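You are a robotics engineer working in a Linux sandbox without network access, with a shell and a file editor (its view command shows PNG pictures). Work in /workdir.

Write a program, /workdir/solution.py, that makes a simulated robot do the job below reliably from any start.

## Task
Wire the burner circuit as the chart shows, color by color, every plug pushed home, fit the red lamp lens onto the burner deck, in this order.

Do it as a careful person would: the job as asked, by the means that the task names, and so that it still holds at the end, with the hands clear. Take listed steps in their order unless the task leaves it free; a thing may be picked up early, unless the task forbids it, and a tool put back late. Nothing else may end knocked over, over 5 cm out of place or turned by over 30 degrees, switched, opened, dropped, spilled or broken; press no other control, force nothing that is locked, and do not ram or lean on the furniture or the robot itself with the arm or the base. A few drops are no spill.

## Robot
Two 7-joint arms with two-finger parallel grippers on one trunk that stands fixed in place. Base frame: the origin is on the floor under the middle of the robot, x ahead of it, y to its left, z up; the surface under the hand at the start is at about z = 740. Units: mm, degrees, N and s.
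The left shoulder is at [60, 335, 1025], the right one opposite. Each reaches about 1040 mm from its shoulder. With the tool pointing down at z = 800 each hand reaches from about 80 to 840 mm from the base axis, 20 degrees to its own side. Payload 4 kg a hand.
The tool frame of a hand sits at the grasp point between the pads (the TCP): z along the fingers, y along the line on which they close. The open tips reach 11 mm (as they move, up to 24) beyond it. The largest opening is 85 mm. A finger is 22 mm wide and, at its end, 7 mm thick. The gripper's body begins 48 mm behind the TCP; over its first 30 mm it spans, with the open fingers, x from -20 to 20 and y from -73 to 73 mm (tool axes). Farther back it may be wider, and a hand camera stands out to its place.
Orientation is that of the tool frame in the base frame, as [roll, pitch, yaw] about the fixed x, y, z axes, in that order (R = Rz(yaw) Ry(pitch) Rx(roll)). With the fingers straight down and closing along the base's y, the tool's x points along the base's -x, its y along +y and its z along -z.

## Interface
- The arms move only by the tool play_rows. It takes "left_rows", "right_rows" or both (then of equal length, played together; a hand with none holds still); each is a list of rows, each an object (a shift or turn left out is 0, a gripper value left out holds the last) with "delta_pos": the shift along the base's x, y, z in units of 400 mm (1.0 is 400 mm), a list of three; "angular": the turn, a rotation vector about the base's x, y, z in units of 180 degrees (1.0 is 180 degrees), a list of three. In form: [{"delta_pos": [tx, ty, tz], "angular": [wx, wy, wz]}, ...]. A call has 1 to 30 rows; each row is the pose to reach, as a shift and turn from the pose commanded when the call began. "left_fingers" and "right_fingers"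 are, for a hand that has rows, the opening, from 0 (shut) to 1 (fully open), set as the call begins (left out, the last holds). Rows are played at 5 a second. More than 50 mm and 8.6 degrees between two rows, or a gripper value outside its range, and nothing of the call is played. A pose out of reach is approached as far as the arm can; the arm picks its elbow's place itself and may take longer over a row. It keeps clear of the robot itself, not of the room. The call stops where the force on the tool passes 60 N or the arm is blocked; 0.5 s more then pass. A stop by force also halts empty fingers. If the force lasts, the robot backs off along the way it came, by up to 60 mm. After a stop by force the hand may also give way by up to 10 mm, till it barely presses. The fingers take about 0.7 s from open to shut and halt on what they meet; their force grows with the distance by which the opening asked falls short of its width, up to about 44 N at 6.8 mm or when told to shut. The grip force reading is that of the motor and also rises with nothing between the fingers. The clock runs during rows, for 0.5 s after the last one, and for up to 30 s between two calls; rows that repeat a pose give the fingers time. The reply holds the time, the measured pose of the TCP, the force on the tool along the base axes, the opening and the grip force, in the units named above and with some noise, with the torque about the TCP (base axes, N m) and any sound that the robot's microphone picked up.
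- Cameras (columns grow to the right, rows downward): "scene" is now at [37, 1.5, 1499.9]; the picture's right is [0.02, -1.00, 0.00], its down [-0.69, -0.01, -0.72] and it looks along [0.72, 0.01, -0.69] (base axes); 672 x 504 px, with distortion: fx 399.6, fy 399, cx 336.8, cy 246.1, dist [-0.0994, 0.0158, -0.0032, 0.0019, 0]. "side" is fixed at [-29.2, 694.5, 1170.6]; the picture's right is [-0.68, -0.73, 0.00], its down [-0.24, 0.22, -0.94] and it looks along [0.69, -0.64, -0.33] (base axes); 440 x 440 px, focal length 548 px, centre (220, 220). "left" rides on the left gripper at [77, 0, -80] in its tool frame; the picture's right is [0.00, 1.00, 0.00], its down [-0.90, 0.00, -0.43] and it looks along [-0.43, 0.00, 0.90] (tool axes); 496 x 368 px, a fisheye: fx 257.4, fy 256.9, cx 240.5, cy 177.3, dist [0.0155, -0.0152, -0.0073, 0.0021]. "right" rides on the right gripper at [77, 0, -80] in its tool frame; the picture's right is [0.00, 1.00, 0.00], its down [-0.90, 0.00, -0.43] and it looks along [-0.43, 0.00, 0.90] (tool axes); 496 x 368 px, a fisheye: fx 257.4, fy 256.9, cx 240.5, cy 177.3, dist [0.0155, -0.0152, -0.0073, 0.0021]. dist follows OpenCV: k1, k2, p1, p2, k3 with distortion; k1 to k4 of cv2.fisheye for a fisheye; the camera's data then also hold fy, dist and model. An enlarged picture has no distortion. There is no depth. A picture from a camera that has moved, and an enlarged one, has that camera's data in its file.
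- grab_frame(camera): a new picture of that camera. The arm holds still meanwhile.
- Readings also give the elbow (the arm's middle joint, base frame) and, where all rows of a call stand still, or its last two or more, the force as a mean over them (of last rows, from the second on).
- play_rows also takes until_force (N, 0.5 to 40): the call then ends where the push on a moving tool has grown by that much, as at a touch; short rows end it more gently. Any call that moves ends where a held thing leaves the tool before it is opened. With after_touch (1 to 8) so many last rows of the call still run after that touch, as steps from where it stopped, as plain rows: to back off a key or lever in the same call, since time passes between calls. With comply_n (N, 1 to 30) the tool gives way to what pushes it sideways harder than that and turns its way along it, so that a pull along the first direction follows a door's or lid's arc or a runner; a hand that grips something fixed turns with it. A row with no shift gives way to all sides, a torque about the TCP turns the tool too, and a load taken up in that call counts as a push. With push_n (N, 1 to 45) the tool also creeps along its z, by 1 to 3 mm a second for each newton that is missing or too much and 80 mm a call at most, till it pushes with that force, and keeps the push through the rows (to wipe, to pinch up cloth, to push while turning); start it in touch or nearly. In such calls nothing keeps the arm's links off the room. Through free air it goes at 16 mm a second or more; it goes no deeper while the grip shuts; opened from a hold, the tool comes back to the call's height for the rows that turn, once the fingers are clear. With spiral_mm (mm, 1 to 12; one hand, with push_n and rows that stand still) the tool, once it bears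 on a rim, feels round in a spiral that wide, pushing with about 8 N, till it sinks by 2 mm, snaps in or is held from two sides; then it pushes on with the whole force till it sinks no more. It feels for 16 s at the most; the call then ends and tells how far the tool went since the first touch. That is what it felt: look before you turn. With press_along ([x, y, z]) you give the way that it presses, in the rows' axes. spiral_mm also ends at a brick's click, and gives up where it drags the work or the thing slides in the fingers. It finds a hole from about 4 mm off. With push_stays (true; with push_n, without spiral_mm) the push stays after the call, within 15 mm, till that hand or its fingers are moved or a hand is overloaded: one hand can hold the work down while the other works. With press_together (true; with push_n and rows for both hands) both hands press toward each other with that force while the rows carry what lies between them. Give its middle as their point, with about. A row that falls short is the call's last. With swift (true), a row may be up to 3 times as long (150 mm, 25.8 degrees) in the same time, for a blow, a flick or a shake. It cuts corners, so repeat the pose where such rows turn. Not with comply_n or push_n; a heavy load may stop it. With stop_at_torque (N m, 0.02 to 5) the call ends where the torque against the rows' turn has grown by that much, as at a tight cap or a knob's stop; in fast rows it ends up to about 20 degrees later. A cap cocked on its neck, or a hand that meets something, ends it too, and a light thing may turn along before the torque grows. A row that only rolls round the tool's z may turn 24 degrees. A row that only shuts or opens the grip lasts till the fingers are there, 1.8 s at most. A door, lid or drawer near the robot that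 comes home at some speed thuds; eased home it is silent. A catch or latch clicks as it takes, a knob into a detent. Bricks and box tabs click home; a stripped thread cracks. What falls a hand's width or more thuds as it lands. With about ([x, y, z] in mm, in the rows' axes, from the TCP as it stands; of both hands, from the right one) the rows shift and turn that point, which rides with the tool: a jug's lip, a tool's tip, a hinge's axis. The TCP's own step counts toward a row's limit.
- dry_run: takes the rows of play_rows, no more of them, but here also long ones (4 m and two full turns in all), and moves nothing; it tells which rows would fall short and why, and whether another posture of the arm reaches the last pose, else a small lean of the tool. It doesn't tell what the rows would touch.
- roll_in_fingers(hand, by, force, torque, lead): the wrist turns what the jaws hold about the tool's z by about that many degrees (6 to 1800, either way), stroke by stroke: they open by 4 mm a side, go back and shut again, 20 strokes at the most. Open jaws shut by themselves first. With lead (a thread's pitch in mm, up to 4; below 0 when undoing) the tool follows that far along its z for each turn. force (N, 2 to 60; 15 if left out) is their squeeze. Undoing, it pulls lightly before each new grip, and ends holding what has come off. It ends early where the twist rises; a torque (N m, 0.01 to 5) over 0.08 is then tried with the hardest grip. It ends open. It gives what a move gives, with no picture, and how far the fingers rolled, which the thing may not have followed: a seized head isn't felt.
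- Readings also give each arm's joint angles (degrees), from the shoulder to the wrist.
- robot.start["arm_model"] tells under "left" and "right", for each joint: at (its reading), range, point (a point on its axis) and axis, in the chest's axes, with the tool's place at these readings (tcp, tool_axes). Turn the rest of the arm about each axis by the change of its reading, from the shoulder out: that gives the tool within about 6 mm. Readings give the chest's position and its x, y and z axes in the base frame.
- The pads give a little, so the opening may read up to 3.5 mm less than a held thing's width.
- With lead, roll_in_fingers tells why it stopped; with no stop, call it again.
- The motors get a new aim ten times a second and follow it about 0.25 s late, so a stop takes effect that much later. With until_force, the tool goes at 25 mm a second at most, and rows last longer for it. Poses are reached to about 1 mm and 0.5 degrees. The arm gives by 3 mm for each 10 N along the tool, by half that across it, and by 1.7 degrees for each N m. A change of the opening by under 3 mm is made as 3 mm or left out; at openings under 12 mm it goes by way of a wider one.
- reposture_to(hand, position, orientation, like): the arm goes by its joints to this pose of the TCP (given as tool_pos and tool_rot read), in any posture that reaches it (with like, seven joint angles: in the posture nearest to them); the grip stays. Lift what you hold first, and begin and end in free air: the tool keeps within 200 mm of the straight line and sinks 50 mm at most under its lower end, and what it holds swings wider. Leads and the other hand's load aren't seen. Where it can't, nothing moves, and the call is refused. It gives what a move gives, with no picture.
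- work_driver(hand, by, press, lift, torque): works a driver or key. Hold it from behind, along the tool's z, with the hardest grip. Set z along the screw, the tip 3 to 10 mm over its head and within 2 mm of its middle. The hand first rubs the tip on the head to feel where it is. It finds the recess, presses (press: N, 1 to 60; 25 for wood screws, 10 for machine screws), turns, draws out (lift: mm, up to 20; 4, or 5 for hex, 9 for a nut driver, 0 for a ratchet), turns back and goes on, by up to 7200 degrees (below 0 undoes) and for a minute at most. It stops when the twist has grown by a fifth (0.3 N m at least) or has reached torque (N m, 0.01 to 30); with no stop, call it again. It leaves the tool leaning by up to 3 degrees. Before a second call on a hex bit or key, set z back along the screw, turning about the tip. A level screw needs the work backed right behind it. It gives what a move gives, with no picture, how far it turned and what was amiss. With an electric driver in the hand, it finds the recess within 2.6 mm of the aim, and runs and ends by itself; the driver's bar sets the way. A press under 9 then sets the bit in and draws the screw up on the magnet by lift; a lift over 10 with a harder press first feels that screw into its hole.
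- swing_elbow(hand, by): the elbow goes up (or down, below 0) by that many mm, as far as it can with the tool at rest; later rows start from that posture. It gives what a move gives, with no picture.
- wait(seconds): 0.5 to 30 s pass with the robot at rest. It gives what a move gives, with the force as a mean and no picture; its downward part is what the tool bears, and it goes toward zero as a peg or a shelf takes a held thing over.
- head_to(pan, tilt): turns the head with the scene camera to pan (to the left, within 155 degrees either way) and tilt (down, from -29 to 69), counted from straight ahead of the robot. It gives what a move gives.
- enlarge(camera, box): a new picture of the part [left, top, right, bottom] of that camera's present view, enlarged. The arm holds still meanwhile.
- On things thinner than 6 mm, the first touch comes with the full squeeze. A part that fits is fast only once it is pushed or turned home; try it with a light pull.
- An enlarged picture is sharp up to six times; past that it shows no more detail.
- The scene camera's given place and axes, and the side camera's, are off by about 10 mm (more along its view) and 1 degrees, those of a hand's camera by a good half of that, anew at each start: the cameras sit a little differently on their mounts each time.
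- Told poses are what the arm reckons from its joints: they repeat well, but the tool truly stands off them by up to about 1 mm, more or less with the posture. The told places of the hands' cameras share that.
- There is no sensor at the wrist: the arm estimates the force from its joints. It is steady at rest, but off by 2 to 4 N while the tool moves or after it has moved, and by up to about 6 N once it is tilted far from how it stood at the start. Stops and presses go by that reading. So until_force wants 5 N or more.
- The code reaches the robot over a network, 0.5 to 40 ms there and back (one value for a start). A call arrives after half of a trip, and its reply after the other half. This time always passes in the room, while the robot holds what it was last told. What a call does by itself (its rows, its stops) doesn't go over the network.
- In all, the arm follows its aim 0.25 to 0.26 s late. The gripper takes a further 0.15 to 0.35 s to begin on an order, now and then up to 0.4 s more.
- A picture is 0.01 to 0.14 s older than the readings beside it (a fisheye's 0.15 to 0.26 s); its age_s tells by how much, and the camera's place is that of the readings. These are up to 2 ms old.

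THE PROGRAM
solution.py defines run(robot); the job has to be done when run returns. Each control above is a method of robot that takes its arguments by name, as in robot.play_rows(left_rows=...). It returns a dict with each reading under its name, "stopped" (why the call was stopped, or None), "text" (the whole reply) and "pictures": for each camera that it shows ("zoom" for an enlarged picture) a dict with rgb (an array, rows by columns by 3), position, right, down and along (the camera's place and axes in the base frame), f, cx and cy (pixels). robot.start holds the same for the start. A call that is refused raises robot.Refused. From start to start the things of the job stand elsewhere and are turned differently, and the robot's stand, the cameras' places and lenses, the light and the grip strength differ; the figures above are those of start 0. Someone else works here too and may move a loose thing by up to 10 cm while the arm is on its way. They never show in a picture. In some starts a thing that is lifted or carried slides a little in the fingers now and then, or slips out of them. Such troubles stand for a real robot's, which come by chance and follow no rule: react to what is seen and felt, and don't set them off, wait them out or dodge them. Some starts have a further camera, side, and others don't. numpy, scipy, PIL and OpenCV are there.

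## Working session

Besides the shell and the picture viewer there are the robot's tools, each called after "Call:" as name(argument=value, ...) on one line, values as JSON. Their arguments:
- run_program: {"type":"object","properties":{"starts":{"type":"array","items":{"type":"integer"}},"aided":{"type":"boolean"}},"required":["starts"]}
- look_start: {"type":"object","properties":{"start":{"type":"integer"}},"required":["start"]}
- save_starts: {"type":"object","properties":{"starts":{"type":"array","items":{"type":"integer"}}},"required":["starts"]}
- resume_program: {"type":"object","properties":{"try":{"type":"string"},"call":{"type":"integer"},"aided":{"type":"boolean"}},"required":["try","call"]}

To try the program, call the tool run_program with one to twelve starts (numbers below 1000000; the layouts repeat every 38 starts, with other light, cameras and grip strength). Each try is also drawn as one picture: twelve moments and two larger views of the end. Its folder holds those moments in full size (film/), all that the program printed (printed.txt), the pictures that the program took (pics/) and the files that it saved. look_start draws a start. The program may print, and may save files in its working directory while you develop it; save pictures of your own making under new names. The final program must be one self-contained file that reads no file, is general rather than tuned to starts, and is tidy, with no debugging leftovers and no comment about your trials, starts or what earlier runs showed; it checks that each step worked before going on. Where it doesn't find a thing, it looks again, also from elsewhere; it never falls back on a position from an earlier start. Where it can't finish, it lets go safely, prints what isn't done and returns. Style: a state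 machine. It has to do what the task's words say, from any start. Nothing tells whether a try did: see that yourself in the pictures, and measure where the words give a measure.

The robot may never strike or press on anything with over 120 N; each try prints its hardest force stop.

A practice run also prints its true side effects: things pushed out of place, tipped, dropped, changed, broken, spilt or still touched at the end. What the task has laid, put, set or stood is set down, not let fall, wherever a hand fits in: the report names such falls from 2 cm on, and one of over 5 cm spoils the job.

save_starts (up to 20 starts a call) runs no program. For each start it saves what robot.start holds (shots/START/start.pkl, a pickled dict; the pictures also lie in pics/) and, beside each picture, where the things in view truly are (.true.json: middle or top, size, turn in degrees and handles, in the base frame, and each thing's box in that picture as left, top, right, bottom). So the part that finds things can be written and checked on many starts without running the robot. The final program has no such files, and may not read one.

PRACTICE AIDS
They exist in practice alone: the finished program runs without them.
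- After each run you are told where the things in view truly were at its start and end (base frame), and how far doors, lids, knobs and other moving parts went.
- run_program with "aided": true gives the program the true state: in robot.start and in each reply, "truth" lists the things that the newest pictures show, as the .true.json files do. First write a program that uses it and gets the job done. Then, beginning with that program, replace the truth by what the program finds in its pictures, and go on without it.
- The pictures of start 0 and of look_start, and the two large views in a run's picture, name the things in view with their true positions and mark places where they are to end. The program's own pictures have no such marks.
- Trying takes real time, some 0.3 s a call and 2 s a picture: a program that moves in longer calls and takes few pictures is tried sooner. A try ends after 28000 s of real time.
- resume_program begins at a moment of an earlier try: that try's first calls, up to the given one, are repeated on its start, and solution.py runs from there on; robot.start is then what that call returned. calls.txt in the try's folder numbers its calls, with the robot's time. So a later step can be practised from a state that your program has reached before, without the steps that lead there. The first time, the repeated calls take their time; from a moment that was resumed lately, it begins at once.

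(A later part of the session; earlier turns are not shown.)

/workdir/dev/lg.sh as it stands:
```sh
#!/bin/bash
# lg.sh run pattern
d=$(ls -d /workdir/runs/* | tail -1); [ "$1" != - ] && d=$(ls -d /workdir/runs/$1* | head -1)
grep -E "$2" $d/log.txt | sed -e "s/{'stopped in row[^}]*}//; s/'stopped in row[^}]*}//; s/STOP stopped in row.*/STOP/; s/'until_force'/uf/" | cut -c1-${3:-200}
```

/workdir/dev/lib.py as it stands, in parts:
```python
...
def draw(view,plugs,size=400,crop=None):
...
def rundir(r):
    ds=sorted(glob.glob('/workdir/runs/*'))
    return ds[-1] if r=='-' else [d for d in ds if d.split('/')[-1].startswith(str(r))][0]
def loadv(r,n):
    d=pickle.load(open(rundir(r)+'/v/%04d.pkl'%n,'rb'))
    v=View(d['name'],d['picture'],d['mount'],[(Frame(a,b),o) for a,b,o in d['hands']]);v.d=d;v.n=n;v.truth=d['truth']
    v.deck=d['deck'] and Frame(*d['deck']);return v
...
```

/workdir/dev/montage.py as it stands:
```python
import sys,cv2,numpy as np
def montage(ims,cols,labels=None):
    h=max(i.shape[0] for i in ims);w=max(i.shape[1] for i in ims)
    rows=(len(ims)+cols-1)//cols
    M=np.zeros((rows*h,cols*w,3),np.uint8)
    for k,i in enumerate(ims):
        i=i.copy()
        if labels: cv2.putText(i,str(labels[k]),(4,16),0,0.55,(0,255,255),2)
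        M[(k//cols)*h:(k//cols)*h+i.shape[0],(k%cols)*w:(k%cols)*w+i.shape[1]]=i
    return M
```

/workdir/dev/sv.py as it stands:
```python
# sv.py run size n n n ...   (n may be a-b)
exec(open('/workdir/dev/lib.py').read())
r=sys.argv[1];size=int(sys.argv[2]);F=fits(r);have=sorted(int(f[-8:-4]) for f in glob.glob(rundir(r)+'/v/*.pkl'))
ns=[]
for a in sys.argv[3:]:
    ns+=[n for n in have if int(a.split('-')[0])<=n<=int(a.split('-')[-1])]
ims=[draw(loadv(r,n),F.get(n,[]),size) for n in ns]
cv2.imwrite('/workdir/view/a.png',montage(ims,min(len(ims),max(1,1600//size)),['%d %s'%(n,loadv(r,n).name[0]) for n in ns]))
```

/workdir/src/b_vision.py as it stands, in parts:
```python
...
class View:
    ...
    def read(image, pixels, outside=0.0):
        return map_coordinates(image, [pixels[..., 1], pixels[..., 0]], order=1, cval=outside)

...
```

View /workdir/view/a.png

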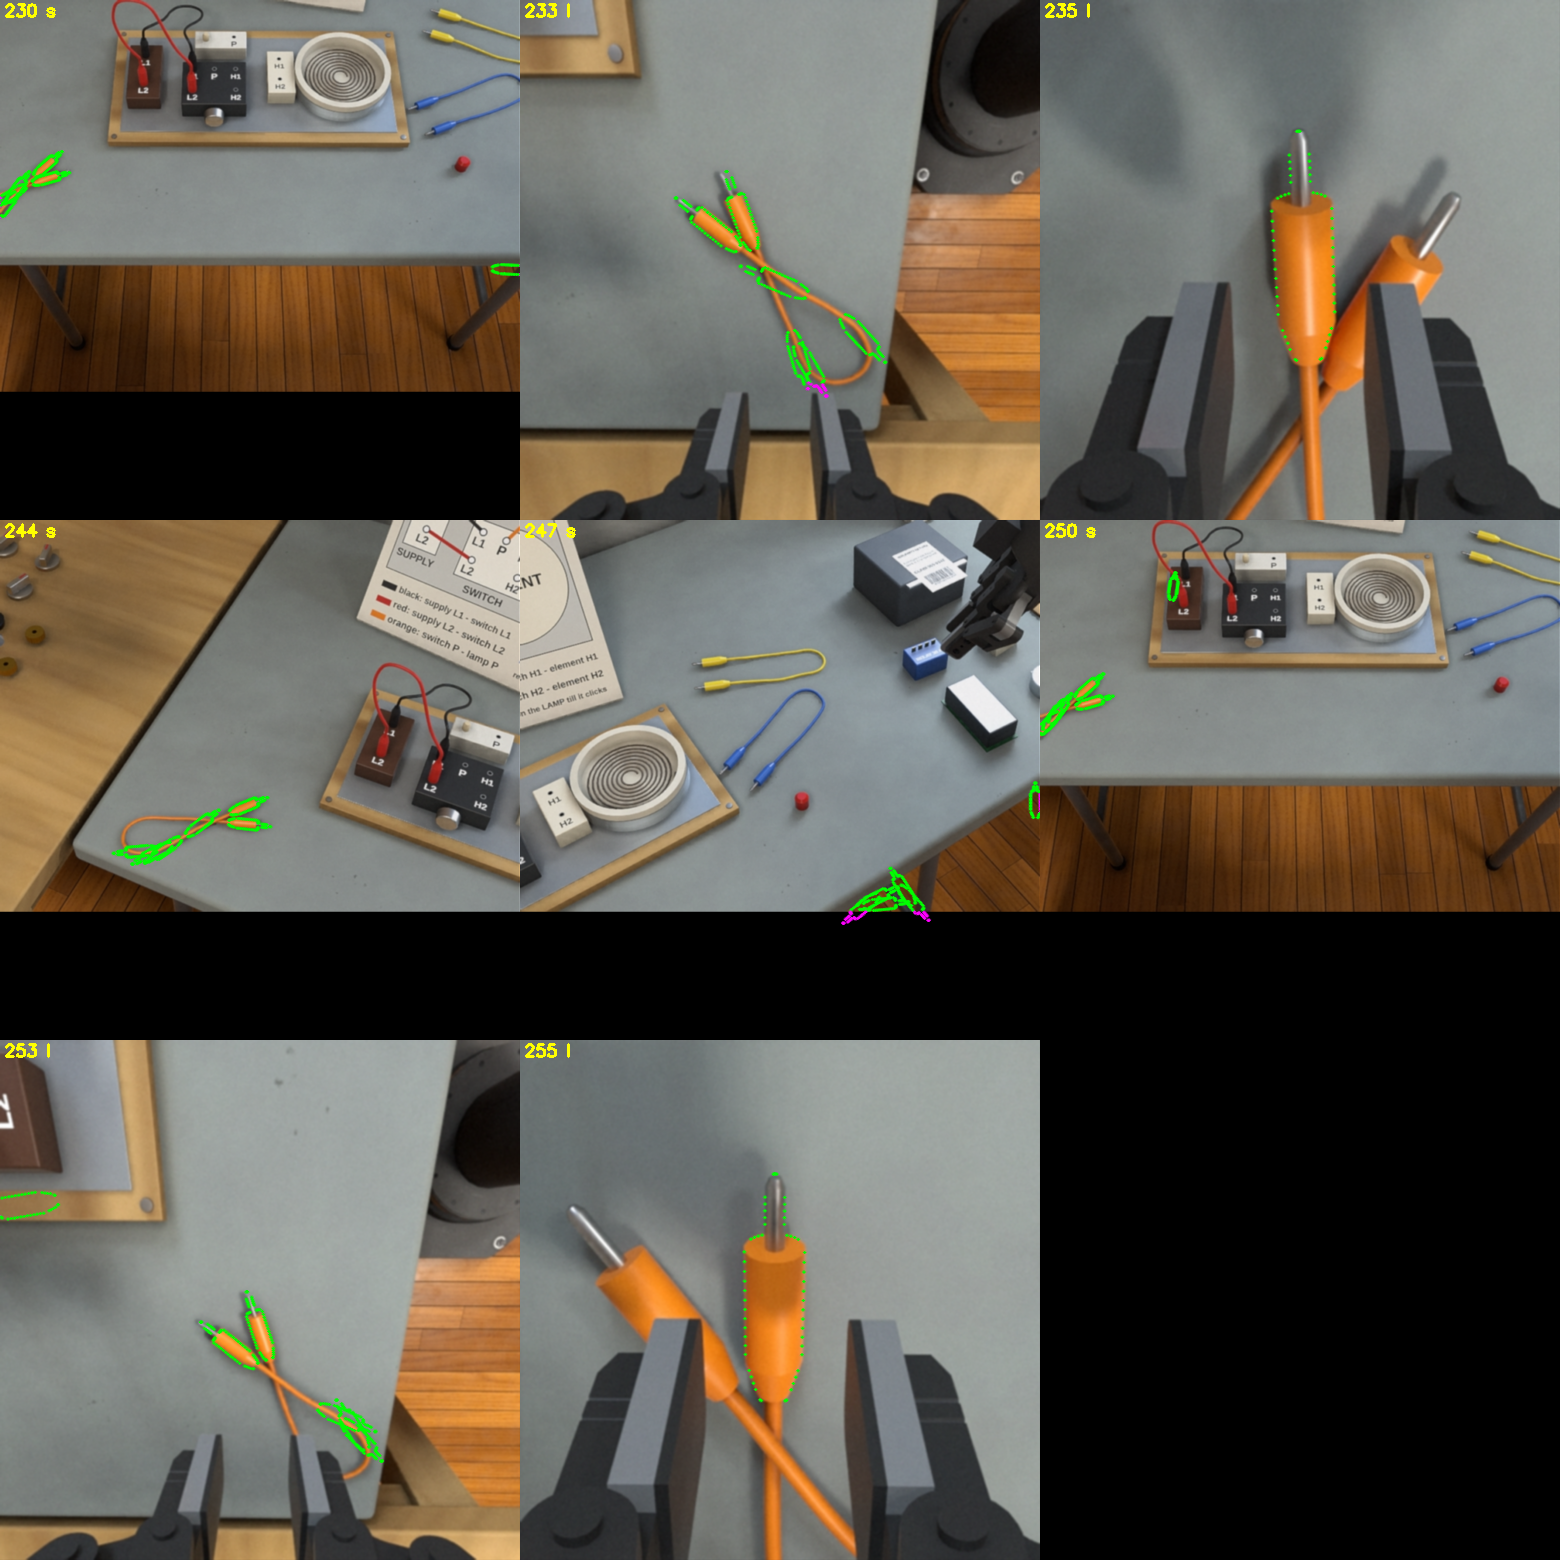

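```bash
cd /workdir && dev/lg.sh 021_start3 "." 260 | sed -n '/#338 /,$p' | grep -v hanging_plug | head -75
```

```text
  #338 468s wait R[ 378.5 -222.5 1098.9] F[-2. -1. -1.] w10.5   
   > fit_part 0.3s [339, 340] [ 440.5 -180.2  917.6] tilt 5.6 az 327 s0.78 err[ 0.5 -0.2  0.6] truetilt 5
  #341 470s play L[ 431.3 -172.9  938.9] F[ 0. -1. -1.] w31.8   
  #342 472s play L[ 431.2 -173.   938.9] F[ 0. -1. -0.] w10.5   
== change_over orange after #342
  #343 474s play L[ 431.2 -112.6 1028.3] F[-0. -1. -2.] w10.5 R[ 378.4 -262.9  998.8] F[-1. -1. -0.] w10.5   
  #344 475s play L[ 428.6 -110.4 1000. ] F[ 1. -0.  0.] w10.5 R[ 428.7 -249.6  999.2] F[-2. -1. -1.] w10.5   
  #345 476s play L[ 382.9 -141.4 1101.8] F[ 2.  2. -1.] w10.5 R[ 428.6 -240.2  919.9] F[-2. -1. -1.] w10.5   
  #346 478s play R[ 428.7 -240.2  920. ] F[-2. -1. -1.] w44.8   
  #347 480s play R[ 371.4 -288.8  963.2] F[-1. -1. -1.] w44.8   
== catch_plug orange after #347
  #348 482s play R[ 367.  -231.2  987.2] F[-2. -1. -1.] w84.7   
   > fit_part 0.4s [349, 350] [ 405.6 -196.1  901.2] tilt 17.7 az 214 s0.91 err[ 0.6 -0.1  0.2] truetilt 18
  #351 484s wait L[ 382.7 -141.6 1101.6] F[ 0.  0. -0.] w10.5   
   > fit_part 0.4s [352, 353] [ 405.6 -196.1  901.2] tilt 17.7 az 214 s0.86 err[ 0.6 -0.1  0.2] truetilt 18
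  #354 486s play R[ 386.8 -212.6  933.9] F[ 0. -1. -2.] w44.8   
   > fit_part 0.4s [355, 356] [ 408.3 -192.6  900.6] tilt 18.3 az 221 s0.76 err[0.3 0.4 0.6] truetilt 19
  #357 487s wait L[ 382.7 -141.6 1101.6] F[0. 1. 0.] w10.5   
   > fit_part 0.4s [358, 359] [ 410.3 -192.4  900.6] tilt 17.6 az 221 s0.79 err[0.3 0.6 0.6] truetilt 18
  #360 489s wait L[ 382.7 -141.6 1101.6] F[0. 1. 0.] w10.5   
   > fit_part 0.4s [361, 362] [ 410.6 -192.5  900.4] tilt 17.6 az 221 s0.81 err[0.6 0.5 0.4] truetilt 18
  #363 491s play R[ 391.5 -208.6  933.5] F[-0. -2. -1.] w44.8   
   > fit_part 0.3s [364, 365] [ 412.4 -189.5  898.9] tilt 18.3 az 226 s0.74 err[ 0.4 -0.5 -0.1] truetilt 19
  #366 493s wait L[ 382.7 -141.6 1101.6] F[1. 1. 1.] w10.5   
   > fit_part 0.3s [367, 368] [ 413.5 -188.   899.1] tilt 17.6 az 225 s0.78 err[0.5 0.  1.1] truetilt 18
  #369 495s wait L[ 382.7 -141.6 1101.6] F[2. 1. 1.] w10.5   
   > fit_part 0.4s [370, 371] [ 413.6 -188.   899. ] tilt 17.5 az 225 s0.79 err[0.6 0.  1. ] truetilt 18
  #372 496s play R[ 393.8 -203.6  931.7] F[ 0. -0. -0.] w44.8   
   > fit_part 0.4s [373, 374] [ 414.3 -184.4  896.7] tilt 18.1 az 230 s0.74 err[ 0.3 -0.4 -0.3] truetilt 18
  #375 498s wait L[ 382.7 -141.6 1101.6] F[0. 0. 1.] w10.5   
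   > fit_part 0.4s [376, 377] [ 414.7 -182.4  897.1] tilt 17.4 az 227 s0.74 err[ 0.7 -0.4  0.1] truetilt 18
  #378 500s wait L[ 382.7 -141.6 1101.6] F[1. 0. 1.] w10.5   
   > fit_part 0.4s [379, 380] [ 414.8 -182.4  897.1] tilt 17.4 az 227 s0.79 err[ 0.8 -0.4  0.1] truetilt 18
  #381 502s play R[ 412.1 -183.3  920.7] F[-1.  0. -1.] w31.8   
  #382 504s play R[ 412.1 -183.2  920.8] F[-1. -2. -1.] w0.0   
  #383 506s play R[ 412.1 -183.2  920.8] F[-1. -2. -1.] w28.0   
  #384 508s play R[ 360.9 -225.3  968.5] F[-0. -1. -1.] w28.0   
!! TROUBLE catch_plug the orange plug was missed
== recover orange after #384
== hang_wire orange after #384
  #385 509s play R[ 307.6 -270.3 1008.1] F[ 0. -1. -1.] w28.0   
  #386 511s repo R[ 379.9 -440.5 1019.9] F[-1. -1. -1.] w28.0 q[ -73   85 -147  116   63  107  163]   
  #387 513s play L[ 368.4 -175.1 1101. ] F[2. 1. 1.] w10.5   
== catch_plug orange after #387
  #388 515s play R[ 367.3 -231.6  986.8] F[-1. -3. -2.] w84.7   
   > fit_part 0.4s [389, 390] [ 412.3 -197.6  896.1] tilt 17.3 az 252 s0.84 err[0.3 0.4 0.1] truetilt 18
  #391 518s wait L[ 368.6 -174.6 1101.7] F[-0. -0. -0.] w10.5   
   > fit_part 0.4s [392, 393] [ 412.5 -197.3  896. ] tilt 17.5 az 251 s0.83 err[ 0.5  0.7 -0. ] truetilt 18
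  #394 519s play R[ 388.3 -213.4  934.4] F[-1. -0. -2.] w44.8  {'right hand out of reach, approached as f': 'row 3 (row 3: the arm would meet the other arm; short by 7.0 mm and 2.'} 
   > fit_part 0.4s [395, 396] [ 410.9 -197.6  896.5] tilt 16.7 az 255 s0.67 err[-1.1  0.4  0.5] truetilt 18
  #397 521s wait L[ 368.7 -174.5 1101.7] F[-0.  1. -0.] w10.5   
   > fit_part 0.4s [398, 399] [ 412.5 -197.4  896. ] tilt 17.3 az 252 s0.82 err[0.5 0.6 0. ] truetilt 18
  #400 523s play R[ 388.6 -213.1  934.3] F[-0. -1. -1.] w31.8  {'right hand out of reach, approached as f': 'row 1 (row 1: the arm would meet the other arm; short by 8.0 mm and 0.'} 
!! TROUBLE catch_plug the right arm fell short of its goal
== recover orange after #400
== hang_wire orange after #400
  #401 524s play R[ 334.7 -258.   973.9] F[-1. -0. -2.] w31.8   
  #402 527s repo R[ 380.1 -440.5 1019.9] F[-1. -2. -0.] w31.8 q[ -73   85 -146  116   62  107  164]   
  #403 528s play L[ 368.9 -174.6 1101.5] F[-0.  2. -0.] w10.5   
== catch_plug orange after #403
  #404 530s play R[ 367.1 -231.3  987.2] F[-2. -2. -1.] w85.0   
   > fit_part 0.3s [405, 406] [ 412.3 -197.6  896.1] tilt 17.3 az 252 s0.83 err[0.3 0.4 0.1] truetilt 18
  #407 532s wait L[ 368.9 -174.6 1101.5] F[ 1.  0. -0.] w10.5   
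   > fit_part 0.4s [408, 409] [ 412.4 -197.4  895.9] tilt 17.6 az 251 s0.83 err[ 0.4  0.6 -0.1] truetilt 18
  #410 534s play R[ 387.8 -213.7  934.8] F[-1. -1.  0.] w45.1  {'right hand out of reach, approached as f': 'row 3 (row 3: the arm would meet the other arm; short by 7.0 mm and 2.'} 
   > fit_part 0.4s [411, 412] [ 412.5 -197.3  896.3] tilt 17.6 az 252 s0.85 err[0.5 0.7 0.3] truetilt 18
  #413 536s wait L[ 368.9 -174.5 1101.5] F[-0.  0.  1.] w10.5   
   > fit_part 0.4s [414, 415] [ 412.3 -197.3  896.1] tilt 17.5 az 252 s0.82 err[0.3 0.7 0.1] truetilt 18
  #416 538s play R[ 387.7 -213.5  934.4] F[-1. -1.  0.] w31.8  {'right hand out of reach, approached as f': 'row 1 (row 1: the arm would meet the other arm; short by 10.0 mm and 1'} 
!! TROUBLE catch_plug the right arm fell short of its goal
== recover orange after #416
== hang_wire orange after #416
  #417 539s play R[ 334.2 -258.7  974.2] F[-1. -1. -2.] w31.8   
  #418 542s repo R[ 379.7 -440.3 1020.2] F[-1. -1. -2.] w31.8 q[ -73   85 -147  117   62  106  164]   
  #419 543s play L[ 368.9 -174.6 1101.5] F[ 0. -1.  0.] w10.5   
```

```bash
cd /workdir && ls runs/021_start3 runs/021_start3/film; python dev/sv.py 021_start3 400 330-400
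```

```text
runs/021_start3:
calls.txt
film
film.png
fits.pkl
log.txt
pics
printed.txt
solution.py
v

runs/021_start3/film:
00_0s.png
01_47s.png
02_69s.png
03_121s.png
04_173s.png
05_269s.png
06_320s.png
07_355s.png
08_389s.png
09_432s.png
10_506s.png
11_615s.png
```

```bash
cd /workdir && python dev/sv.py 021_start3 400 349-359 379-380 389-390
```

```text
(no output)
```

View /workdir/view/a.png

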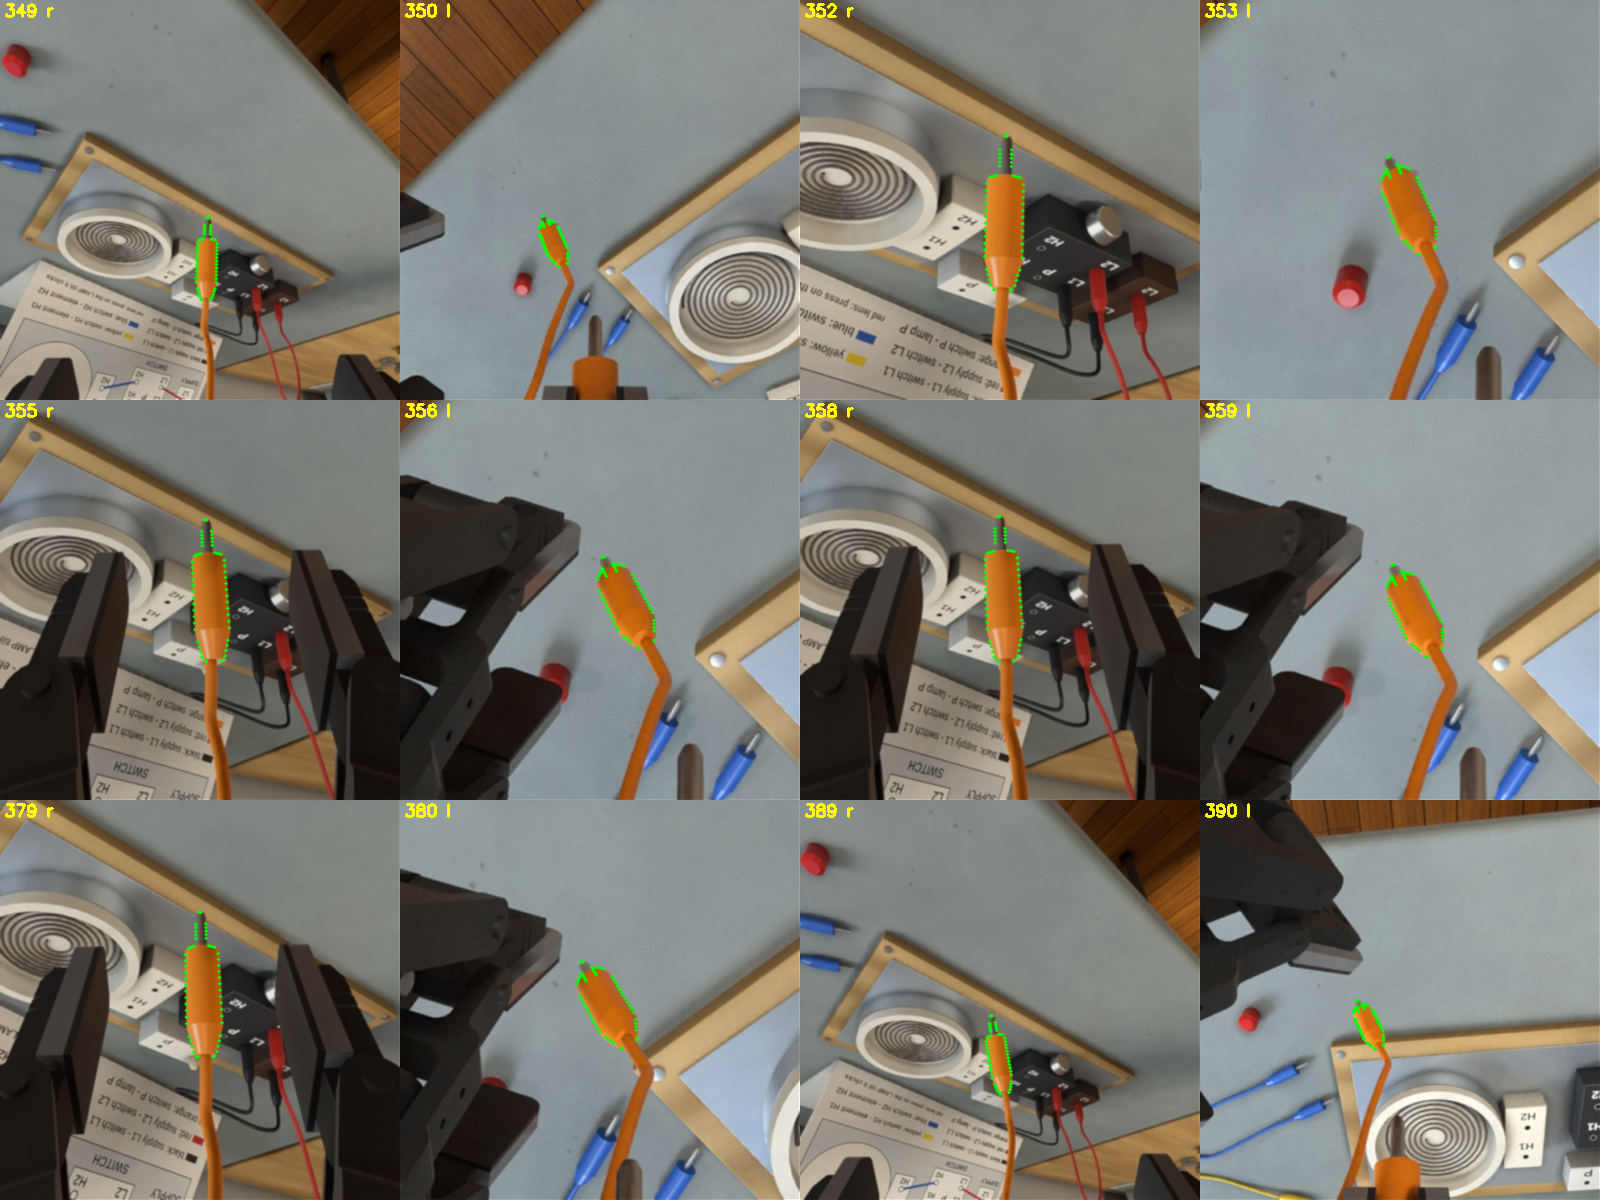

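View /workdir/runs/021_start3/film/10_506s.png

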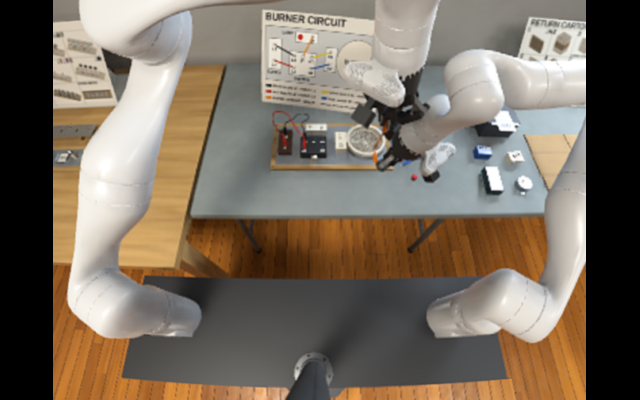

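```bash
cd /workdir && python - <<'E'
exec(open('/workdir/dev/lib.py').read())
r='021_start3'
have=sorted(int(f[-8:-4]) for f in glob.glob(rundir(r)+'/v/*.pkl'))
sel=[n for n in have if loadv(r,n).name=='scene' and loadv(r,n).d['state']=='find_wire'][0:9:3]
ns=[]
for n in have:
    v=loadv(r,n)
    if v.d['state'] in('inspect_wire',) and n<240: ns.append(n)
ns=sel+ns
print(ns)
ims=[draw(loadv(r,n),[],520) for n in ns]
cv2.imwrite('/workdir/view/a.png',montage(ims,3,['%d %s'%(n,loadv(r,n).name[0]) for n in ns]))
E
```

```text
[35, 130, 224, 44, 139, 233]
```

View /workdir/view/a.png

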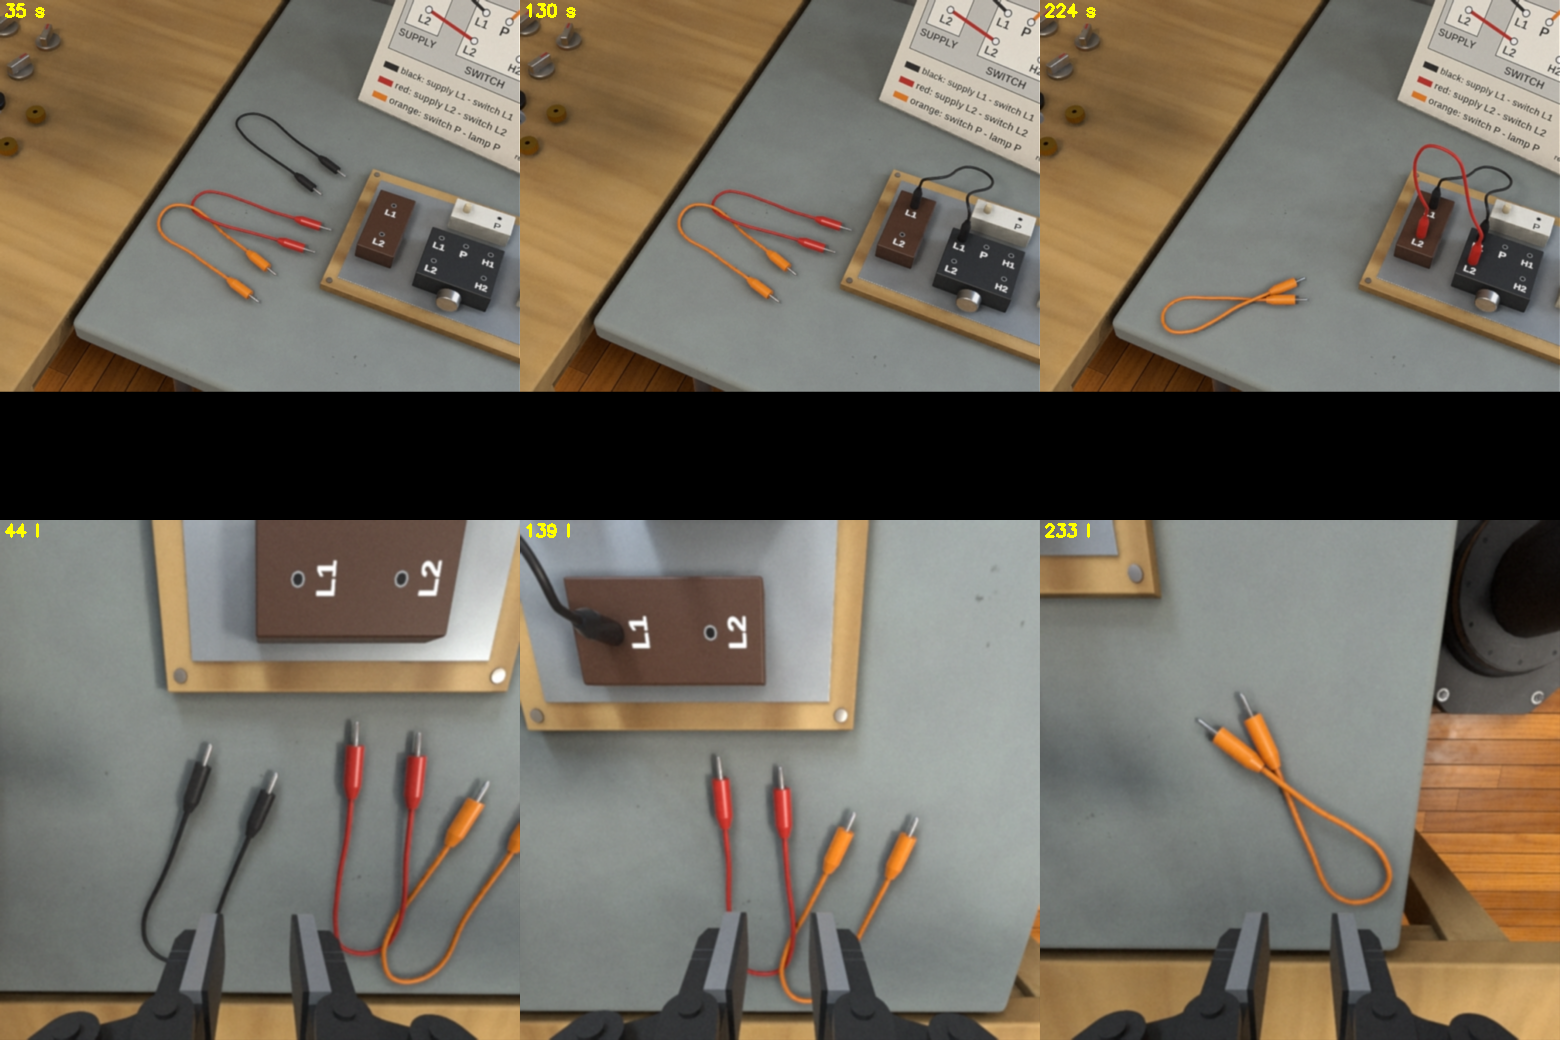

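```bash
cd /workdir && dev/lg.sh 021_start3 "." 200 | sed -n '/== lift_wire red/,/== change_over red/p' | cut -c1-200; cat runs/021_start3/printed.txt; python - <<'E'
exec(open('/workdir/dev/lib.py').read())
r='021_start3'
have=sorted(int(f[-8:-4]) for f in glob.glob(rundir(r)+'/v/*.pkl'))
for n in have:
    if 125<n<226:
        v=loadv(r,n); T=[t for t in v.truth if 'orange' in t['name']]
        if T: print(n,v.name,[(t['name'],t.get('centre'),t.get('tilt')) for t in T])
E
```

```text
== lift_wire red after #139
  #140 183s play L[582.7 183.7 794.5] F[ 2. -1.  2.] w20.3   
   > lying_plugs 0.1s [141] [582.7 181.1 745.1] tilt 90.0 az 271 s1.00 err[-0.3  2.1  0.1] truetilt 90 | [579.6 198.2 745.1] tilt 90.0 az 106 s0.71 err[-3.4 19.2  0.1] truetilt 90
   > fit_part 0.1s [141] [582.6 179.5 745.1] tilt 90.0 az 272 s1.00 err[-0.4  0.5  0.1] truetilt 90
  #142 184s play L[582.2 182.6 776.6] F[ 0. -2.  1.] w20.3   
  #143 185s play L[582.8 182.8 764.5] F[1. 0. 3.] w20.3 {uf: 8}  
  #144 187s play L[582.8 182.8 764.6] F[1. 0. 3.] w10.8   
  #145 188s play L[582.3 182.3 815.3] F[ 1.  1. -2.] w10.8   
  #146 191s play L[ 582.5  170.2 1080.1] F[ 0. -1.  0.] w10.8   
  #147 193s play L[ 428.   171.1 1100. ] F[-0. -0.  0.] w10.8   
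  #148 197s repo L[ 377.9 -137.3 1098.6] F[ 1. -1. -1.] w10.8 q[ 16  37 -82  85  62  73 120]   
== catch_plug red after #148
  #149 199s play R[ 366.2 -231.4  987.2] F[-0. -2. -1.] w84.7   
   > hanging_plug 0.1s [150, 151] [ 445.2 -170.9  839.8] tilt 6.3 az 89 s1.00 err[ 0.2  1.1 -1.2] truetilt 7
   > fit_part 0.3s [150, 151] [ 445.1 -171.   842.2] tilt 6.8 az 96 s0.88 err[0.1 1.  1.2] truetilt 7
  #152 201s wait L[ 377.9 -137.1 1098.6] F[-0.  0. -0.] w10.8   
   > hanging_plug 0.1s [153, 154] [ 445.5 -171.3  838.2] tilt 6.6 az 95 s1.00 err[ 0.5  0.7 -2.8] truetilt 7
   > fit_part 0.3s [153, 154] [ 445.7 -171.4  841.4] tilt 7.2 az 96 s0.88 err[0.7 0.6 0.4] truetilt 7
  #155 203s play R[ 421.1 -195.1  871.4] F[-2. -2. -2.] w44.8   
   > hanging_plug 0.1s [156, 157] [ 445.8 -172.   839.2] tilt 7.4 az 93 s1.00 err[-0.2 -0.  -1.8] truetilt 7
   > fit_part 0.3s [156, 157] [ 446.2 -172.2  841. ] tilt 6.7 az 95 s0.84 err[ 0.2 -0.2  0. ] truetilt 7
  #158 205s wait L[ 377.9 -137.1 1098.6] F[ 0. -0. -1.] w10.8   
   > hanging_plug 0.1s [159, 160] [ 445.9 -172.4  839.3] tilt 6.3 az 93 s1.00 err[-0.1 -0.4 -1.7] truetilt 7
   > fit_part 0.4s [159, 160] [ 446.1 -172.2  841. ] tilt 6.8 az 95 s0.86 err[ 0.1 -0.2 -0. ] truetilt 7
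  #161 207s play R[ 438.9 -180.6  862.4] F[-1. -2. -1.] w31.8   
  #162 209s play R[ 438.8 -180.6  862.4] F[-1. -2. -1.] w10.8   
== change_over red after #162
the orange plug was missed
the orange plug was missed
the orange plug was missed
the orange plug slipped out
the orange plug was missed
the right arm fell short of its goal
the right arm fell short of its goal
the right arm fell short of its goal
the right arm fell short of its goal
the right arm fell short of its goal
the right arm fell short of its goal
not done: the orange wire from switch P to lamp P
not done: the yellow wire from switch H1 to element H1
not done: the blue wire from switch H2 to element H2
not done: the red lens on the lamp
130 scene [('orange wire', [510.0, 298.0, 744.0], None), ('orange bullet plug', [462.0, 216.0, 745.0], 90), ('orange bullet plug', [505.0, 212.0, 745.0], 90)]
133 scene [('orange wire', [510.0, 298.0, 744.0], None), ('orange bullet plug', [462.0, 216.0, 745.0], 90), ('orange bullet plug', [505.0, 212.0, 745.0], 90)]
136 scene [('orange wire', [510.0, 298.0, 744.0], None), ('orange bullet plug', [462.0, 216.0, 745.0], 90), ('orange bullet plug', [505.0, 212.0, 745.0], 90)]
139 left [('orange wire', [510.0, 298.0, 744.0], None), ('orange bullet plug', [462.0, 216.0, 745.0], 90), ('orange bullet plug', [505.0, 212.0, 745.0], 90)]
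141 left [('orange wire', [510.0, 298.0, 744.0], None), ('orange bullet plug', [462.0, 216.0, 745.0], 90), ('orange bullet plug', [505.0, 212.0, 745.0], 90)]
150 right [('orange wire', [408.0, 277.0, 746.0], None), ('orange bullet plug', [453.0, 207.0, 746.0], 91), ('orange bullet plug', [471.0, 214.0, 746.0], 87)]
151 left [('orange wire', [408.0, 277.0, 746.0], None), ('orange bullet plug', [453.0, 207.0, 746.0], 91), ('orange bullet plug', [471.0, 214.0, 746.0], 87)]
153 right [('orange wire', [408.0, 277.0, 746.0], None), ('orange bullet plug', [453.0, 207.0, 746.0], 91), ('orange bullet plug', [471.0, 214.0, 746.0], 87)]
154 left [('orange wire', [408.0, 277.0, 746.0], None), ('orange bullet plug', [453.0, 207.0, 746.0], 91), ('orange bullet plug', [471.0, 214.0, 746.0], 87)]
156 right [('orange wire', [408.0, 277.0, 746.0], None), ('orange bullet plug', [453.0, 207.0, 746.0], 91), ('orange bullet plug', [471.0, 214.0, 746.0], 87)]
157 left [('orange wire', [408.0, 277.0, 746.0], None), ('orange bullet plug', [453.0, 207.0, 746.0], 91), ('orange bullet plug', [471.0, 214.0, 746.0], 87)]
159 right [('orange wire', [408.0, 277.0, 746.0], None), ('orange bullet plug', [453.0, 207.0, 746.0], 91), ('orange bullet plug', [471.0, 214.0, 746.0], 87)]
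160 left [('orange wire', [408.0, 277.0, 746.0], None), ('orange bullet plug', [453.0, 207.0, 746.0], 91), ('orange bullet plug', [471.0, 214.0, 746.0], 87)]
169 left [('orange wire', [408.0, 277.0, 746.0], None), ('orange bullet plug', [453.0, 207.0, 746.0], 91), ('orange bullet plug', [471.0, 214.0, 746.0], 87)]
170 right [('orange wire', [408.0, 277.0, 746.0], None), ('orange bullet plug', [453.0, 207.0, 746.0], 91), ('orange bullet plug', [471.0, 214.0, 746.0], 87)]
172 left [('orange wire', [408.0, 277.0, 746.0], None), ('orange bullet plug', [453.0, 207.0, 746.0], 91), ('orange bullet plug', [471.0, 214.0, 746.0], 87)]
173 right [('orange wire', [408.0, 277.0, 746.0], None), ('orange bullet plug', [453.0, 207.0, 746.0], 91), ('orange bullet plug', [471.0, 214.0, 746.0], 87)]
175 left [('orange wire', [408.0, 277.0, 746.0], None), ('orange bullet plug', [453.0, 207.0, 746.0], 91), ('orange bullet plug', [471.0, 214.0, 746.0], 87)]
176 right [('orange wire', [408.0, 277.0, 746.0], None), ('orange bullet plug', [453.0, 207.0, 746.0], 91), ('orange bullet plug', [471.0, 214.0, 746.0], 87)]
178 left [('orange wire', [408.0, 277.0, 746.0], None), ('orange bullet plug', [453.0, 207.0, 746.0], 91), ('orange bullet plug', [471.0, 214.0, 746.0], 87)]
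179 right [('orange wire', [408.0, 277.0, 746.0], None), ('orange bullet plug', [453.0, 207.0, 746.0], 91), ('orange bullet plug', [471.0, 214.0, 746.0], 87)]
186 left [('orange wire', [408.0, 277.0, 746.0], None), ('orange bullet plug', [453.0, 207.0, 746.0], 91), ('orange bullet plug', [471.0, 214.0, 746.0], 87)]
187 right [('orange wire', [408.0, 277.0, 746.0], None), ('orange bullet plug', [453.0, 207.0, 746.0], 91), ('orange bullet plug', [471.0, 214.0, 746.0], 87)]
188 right [('orange wire', [408.0, 277.0, 746.0], None), ('orange bullet plug', [453.0, 207.0, 746.0], 91), ('orange bullet plug', [471.0, 214.0, 746.0], 87)]
189 left [('orange wire', [408.0, 277.0, 746.0], None), ('orange bullet plug', [453.0, 207.0, 746.0], 91), ('orange bullet plug', [471.0, 214.0, 746.0], 87)]
192 left [('orange wire', [408.0, 277.0, 746.0], None), ('orange bullet plug', [453.0, 207.0, 746.0], 91), ('orange bullet plug', [471.0, 214.0, 746.0], 87)]
204 right [('orange wire', [408.0, 277.0, 746.0], None), ('orange bullet plug', [453.0, 207.0, 746.0], 91), ('orange bullet plug', [471.0, 214.0, 746.0], 87)]
217 scene [('orange wire', [408.0, 277.0, 746.0], None), ('orange bullet plug', [453.0, 207.0, 746.0], 91), ('orange bullet plug', [471.0, 214.0, 746.0], 87)]
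218 left [('orange wire', [408.0, 277.0, 746.0], None), ('orange bullet plug', [453.0, 207.0, 746.0], 91), ('orange bullet plug', [471.0, 214.0, 746.0], 87)]
219 right [('orange wire', [408.0, 277.0, 746.0], None), ('orange bullet plug', [453.0, 207.0, 746.0], 91), ('orange bullet plug', [471.0, 214.0, 746.0], 87)]
224 scene [('orange wire', [408.0, 277.0, 746.0], None), ('orange bullet plug', [453.0, 207.0, 746.0], 91), ('orange bullet plug', [471.0, 214.0, 746.0], 87)]
```

```bash
cd /workdir && dev/lg.sh 021_start1 "." 230 | sed -n '28,70p'; echo; dev/lg.sh 021_start1 "." 200 | sed -n '/== lift_lens/,$p' | head -60
```

```text
   > lying_plugs 0.3s [38] [ 301.8 -280.   744.3] tilt 90.0 az 131 s0.79 err[-351.2 -553.    -0.7] truetilt 90 | [ 332.2 -262.5  744.3] tilt 90.0 az 5 s0.73 err[-320.8 -535.5   -0.7] truetilt 90 | [575.2  -7.4 744.3] tilt 90.0 az 
   > lying_plugs 0.3s [41] [323.7 245.1 744.3] tilt 90.0 az 1 s0.95 err[-329.3  -27.9   -0.7] truetilt 90 | [680.7 269.9 744.3] tilt 90.0 az 271 s0.89 err[-1.3 -0.1 -0.7] truetilt 90 | [652.  272.5 744.3] tilt 90.0 az 277 s0.86 er
== inspect_wire black after #41
  #42 67s repo L[320.5 249.6 903.6] F[ 0. -0. -1.] w0.0 q[-42  26 -77 127  32  51  35]   
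  #43 69s play L[320.5 249.6 903.6] F[ 0. -0. -1.] w22.0   
   > lying_plugs 0.2s [44] [192.2 149.1 744.3] tilt 90.0 az 261 s0.70 err[-460.8 -123.9   -0.7] truetilt 90 | [291.5 106.3 744.3] tilt 90.0 az 250 s0.59 err[-361.5 -166.7   -0.7] truetilt 90 | [194.2 160.8 744.3] tilt 90.0 az 300 
== lift_wire black after #44
  #45 72s play L[192.6 151.4 794.1] F[ 0. -1.  0.] w22.0   
   > lying_plugs 0.0s [46] 
!! TROUBLE lift_wire the black plug is not where it was seen
== recover black after #46
== find_wire black after #46
  #47 74s play L[192.6 152.4 959.6] F[ 0. -1. -0.] w22.0   
  #48 83s repo L[ 380.   439.6 1019.8] F[-2. -1.  0.] w22.0 q[ -73   86 -147  117   63  107  163]   
   > lying_plugs 0.4s [51] [651.1 272.2 744.3] tilt 90.0 az 276 s0.90 err[-1.9 -0.8 -0.7] truetilt 90 | [679.9 269.5 744.3] tilt 90.0 az 271 s0.88 err[-2.1 -0.5 -0.7] truetilt 90 | [357.2 474.1 744.3] tilt 90.0 az 177 s0.75 err[-2
   > lying_plugs 0.3s [54] [ 302.  -280.4  744.3] tilt 90.0 az 131 s0.79 err[-351.  -553.4   -0.7] truetilt 90 | [575.2  -7.2 744.3] tilt 90.0 az 190 s0.71 err[ -77.8 -280.2   -0.7] truetilt 90 | [ 332.8 -262.3  744.3] tilt 90.0 a
   > lying_plugs 0.4s [57] [323.7 245.  744.3] tilt 90.0 az 0 s0.95 err[-329.3  -28.    -0.7] truetilt 90 | [651.8 272.7 744.3] tilt 90.0 az 277 s0.89 err[-1.2 -0.3 -0.7] truetilt 90 | [680.7 270.  744.3] tilt 90.0 az 272 s0.86 er
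== inspect_wire black after #57
  #58 96s repo L[320.8 250.1 903.7] F[-0. -1.  2.] w22.0 q[-42  26 -77 127  32  51  35]   
  #59 97s play L[320.9 250.1 903.7] F[-0. -1.  2.] w22.0   
   > lying_plugs 0.3s [60] [192.4 149.2 744.3] tilt 90.0 az 261 s0.67 err[-460.6 -123.8   -0.7] truetilt 90 | [194.4 162.4 744.3] tilt 90.0 az 301 s0.61 err[-458.6 -110.6   -0.7] truetilt 90 | [291.9 106.3 744.3] tilt 90.0 az 249 
== lift_wire black after #60
  #61 100s play L[193.4 152.  793.5] F[-1. -0.  0.] w22.0   
   > lying_plugs 0.0s [62] 
!! TROUBLE lift_wire the black plug is not where it was seen
== recover black after #62
== find_wire black after #62
  #63 102s play L[193.1 152.2 959.8] F[ 0. -1. -0.] w22.0   
  #64 111s repo L[ 380.1  439.8 1020.4] F[-1. -1.  0.] w22.0 q[ -73   86 -147  117   63  107  163]   
   > lying_plugs 0.4s [67] [651.  272.  744.3] tilt 90.0 az 276 s0.91 err[-2.  -1.  -0.7] truetilt 90 | [679.9 269.  744.3] tilt 90.0 az 271 s0.89 err[-2.1 -1.  -0.7] truetilt 90 | [356.4 474.1 744.3] tilt 90.0 az 177 s0.76 err[-2
   > lying_plugs 0.4s [70] [ 302.9 -281.1  744.3] tilt 90.0 az 131 s0.79 err[-350.1 -554.1   -0.7] truetilt 90 | [576.   -7.2 744.3] tilt 90.0 az 190 s0.71 err[ -77.  -280.2   -0.7] truetilt 90 | [ 502.8 -453.6  744.3] tilt 90.0 a
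   > lying_plugs 0.4s [73] [323.  244.9 744.3] tilt 90.0 az 360 s0.96 err[-330.   -28.1   -0.7] truetilt 90 | [680.7 269.5 744.3] tilt 90.0 az 272 s0.88 err[-1.3 -0.5 -0.7] truetilt 90 | [651.9 273.  744.3] tilt 90.0 az 277 s0.85 
== inspect_wire black after #73
  #74 124s repo L[319.9 249.4 903.7] F[-1. -1.  1.] w22.0 q[-42  25 -76 127  32  51  36]   
  #75 125s play L[319.9 249.3 903.7] F[-1. -1.  1.] w22.0   
   > lying_plugs 0.3s [76] [191.4 148.  744.3] tilt 90.0 az 261 s0.70 err[-461.6 -125.    -0.7] truetilt 90 | [193.9 159.8 744.3] tilt 90.0 az 302 s0.61 err[-459.1 -113.2   -0.7] truetilt 90 | [291.  105.7 744.3] tilt 90.0 az 250 
== inspect_wire black after #76
  #77 129s repo L[650.7 279.5 903.3] F[ 1. -1.  1.] w22.0 q[ -8  48 -28  64  21  72  72]   
  #78 130s play L[650.6 279.6 903.4] F[ 1. -1.  0.] w22.0   
   > lying_plugs 0.2s [79] [544.5 137.9 744.3] tilt 90.0 az 181 s0.83 err[-108.5 -135.1   -0.7] truetilt 90 | [653.7 274.6 744.3] tilt 90.0 az 277 s0.83 err[ 0.7  1.6 -0.7] truetilt 90 | [794.3 332.4 744.3] tilt 90.0 az 96 s0.80 e
== lift_wire black after #79
  #80 132s play L[653.6 278.1 794. ] F[0. 2. 1.] w22.0   
   > lying_plugs 0.1s [81] [652.5 275.1 744.3] tilt 90.0 az 277 s1.00 err[-0.5  2.1 -0.7] truetilt 90 | [649.2 291.7 744.3] tilt 90.0 az 109 s0.76 err[-3.8 18.7 -0.7] truetilt 90

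== lift_lens  after #563
  #564 732s play R[486.4  -7.5 803.6] F[0. 1. 2.] w27.6   
   > fit_part 0.1s [565] [492.   -7.  748.3] tilt 0.0 az 222 s0.81
  #566 735s play R[485.3  -7.3 770. ] F[1. 1. 3.] w27.6 {uf: 8}  
  #567 737s play R[484.7  -6.6 770.4] F[-0.  1.  4.] w16.0   
== fit_lens  after #567
  #568 739s play R[485.   -7.5 962.2] F[0. 1. 2.] w16.0   
  #569 743s play L[625.  221.2 968. ] F[-1. -1.  0.] w20.0 R[625.5 113.4 968.1] F[0. 1. 2.] w16.0   
   > fit_part 0.1s [570, 571] [633.2 114.7 945.6] tilt 0.5 az 71 s1.00
  #572 745s play L[468.4 325.3 968.9] F[ 1. -1.  1.] w20.0   
  #573 747s play R[628.7 114.  850.4] F[1. 1. 2.] w16.0   
  #574 750s play R[628.6 114.  821. ] F[-1.  0.  2.] w16.0 REL[-16.2  -0.1  12.6] {uf: 8}  
  #575 751s play R[648.3 114.3 820.9] F[-3.  0.  2.] w16.0 REL[ 3.4  0.2 12.5]   
  #576 752s play R[645.3 117.9 820.5] F[-1.  0.  2.] w16.0 REL[ 0.4  3.8 12.1]   
  #577 753s play R[640.5 113.7 820.8] F[-0.  2.  1.] w16.0 REL[-4.4 -0.5 12.4]   
  #578 754s play R[644.6 110.  821.4] F[-1.  2.  2.] w16.0 REL[-0.3 -4.1 13. ]   
  #579 755s play R[649.  114.  821.7] F[-2.  0.  3.] w16.0 REL[ 4.1 -0.1 13.3]   
  #580 756s play R[645.1 113.6 820.6] F[-0.  0.  1.] w16.0 REL[ 0.2 -0.5 12.2]   
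!! TROUBLE fit_lens the lens has moved in the fingers
== recover  after #581
== fit_lens  after #581
  #582 758s play R[645.  114.  962.2] F[1. 2. 0.] w16.0   
  #583 761s play L[625.1 221.5 968.5] F[-1. -0. -0.] w20.0 R[625.1 113.7 968.6] F[1. 0. 2.] w16.0   
   > fit_part 0.2s [584, 585] [632.6 114.9 946.1] tilt 0.1 az 272 s0.95
  #586 763s play L[468.2 325.3 968.7] F[-0.  1.  1.] w20.0   
  #587 765s play R[628.6 113.7 850.7] F[0. 1. 1.] w16.0   
  #588 767s play R[629.2 113.9 820.1] F[1. 1. 3.] w16.0 REL[-15.8  -0.2  11.7] {uf: 8}  
  #589 769s play R[649.2 114.  820.5] F[0. 1. 2.] w16.0 REL[ 4.2 -0.1 12.1]   
  #590 770s play R[644.9 118.2 820.5] F[1. 1. 2.] w16.0 REL[-0.1  4.1 12.1]   
  #591 771s play R[640.8 113.3 820.8] F[1. 1. 2.] w16.0 REL[-4.1 -0.7 12.4]   
  #592 772s play R[645.  109.8 820.9] F[0. 1. 3.] w16.0 REL[ 0.  -4.2 12.5]   
  #593 772s play R[649.2 113.8 820.7] F[-0.  0.  3.] w16.0 REL[ 4.2 -0.3 12.3]   
  #594 774s play R[644.7 113.7 820.9] F[1. 0. 2.] w16.0 REL[-0.3 -0.4 12.5]   
!! TROUBLE fit_lens the lens has moved in the fingers
== recover  after #595
== fit_lens  after #595
  #596 776s play R[644.9 114.4 962.2] F[0. 1. 2.] w16.0   
  #597 778s play L[624.7 221.4 968. ] F[-2. -1.  2.] w20.0 R[625.  114.  967.9] F[1. 1. 1.] w16.0   
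   > fit_part 0.1s [598, 599] [632.9 115.2 945.7] tilt 0.2 az 210 s1.00
  #600 781s play L[467.5 325.3 969.2] F[-2. -1.  1.] w20.0   
  #601 783s play R[628.1 114.  850.1] F[-0.  0.  2.] w16.0   
  #602 785s play R[628.5 113.9 820.4] F[-0.  1.  3.] w16.0 REL[-16.1  -0.1  12.4] {uf: 8}  
  #603 787s play R[648.8 113.4 820.3] F[-0.  1.  2.] w16.0 REL[ 4.2 -0.6 12.3]   
  #604 788s play R[644.6 118.8 820. ] F[1. 1. 2.] w16.0 REL[ 0.   4.8 12. ]   
  #605 788s play R[640.5 113.9 819.9] F[1. 1. 2.] w16.0 REL[-4.1 -0.1 11.9]   
  #606 790s play R[644.4 109.7 820.6] F[1. 1. 2.] w16.0 REL[-0.2 -4.3 12.6]   
  #607 790s play R[648.4 114.2 820.3] F[-1. -0.  2.] w16.0 REL[ 3.8  0.2 12.3]   
  #608 792s play R[644.4 113.9 820.4] F[0. 1. 2.] w16.0 REL[-0.2 -0.1 12.4]   
!! TROUBLE fit_lens the lens has moved in the fingers
== recover  after #609
== fit_lens  after #609
  #610 794s play R[644.1 114.2 961.9] F[1. 0. 2.] w16.0   
  #611 796s play L[625.1 221.7 968.1] F[-1. -0.  0.] w20.0 R[624.2 113.7 968.2] F[1. 0. 2.] w16.0   
   > fit_part 0.2s [612, 613] [632.2 114.9 945.7] tilt 0.5 az 209 s1.00
  #614 798s play L[468.1 325.7 968.3] F[-2. -2. -1.] w20.0   
  #615 801s play R[627.9 114.  850.6] F[1. 1. 2.] w16.0   
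  #616 803s play R[628.1 114.2 820.4] F[0. 1. 3.] w16.0 REL[-16.2   0.1  12.2] {uf: 8}  
  #617 804s play R[648.6 113.8 820.1] F[0. 0. 2.] w16.0 REL[ 4.3 -0.2 11.9]   
  #618 805s play R[644.6 118.4 820.9] F[0. 0. 2.] w16.0 REL[ 0.3  4.3 12.7]   
  #619 806s play R[640.4 113.4 820.5] F[-0.  1.  2.] w16.0 REL[-3.9 -0.6 12.3]   
```

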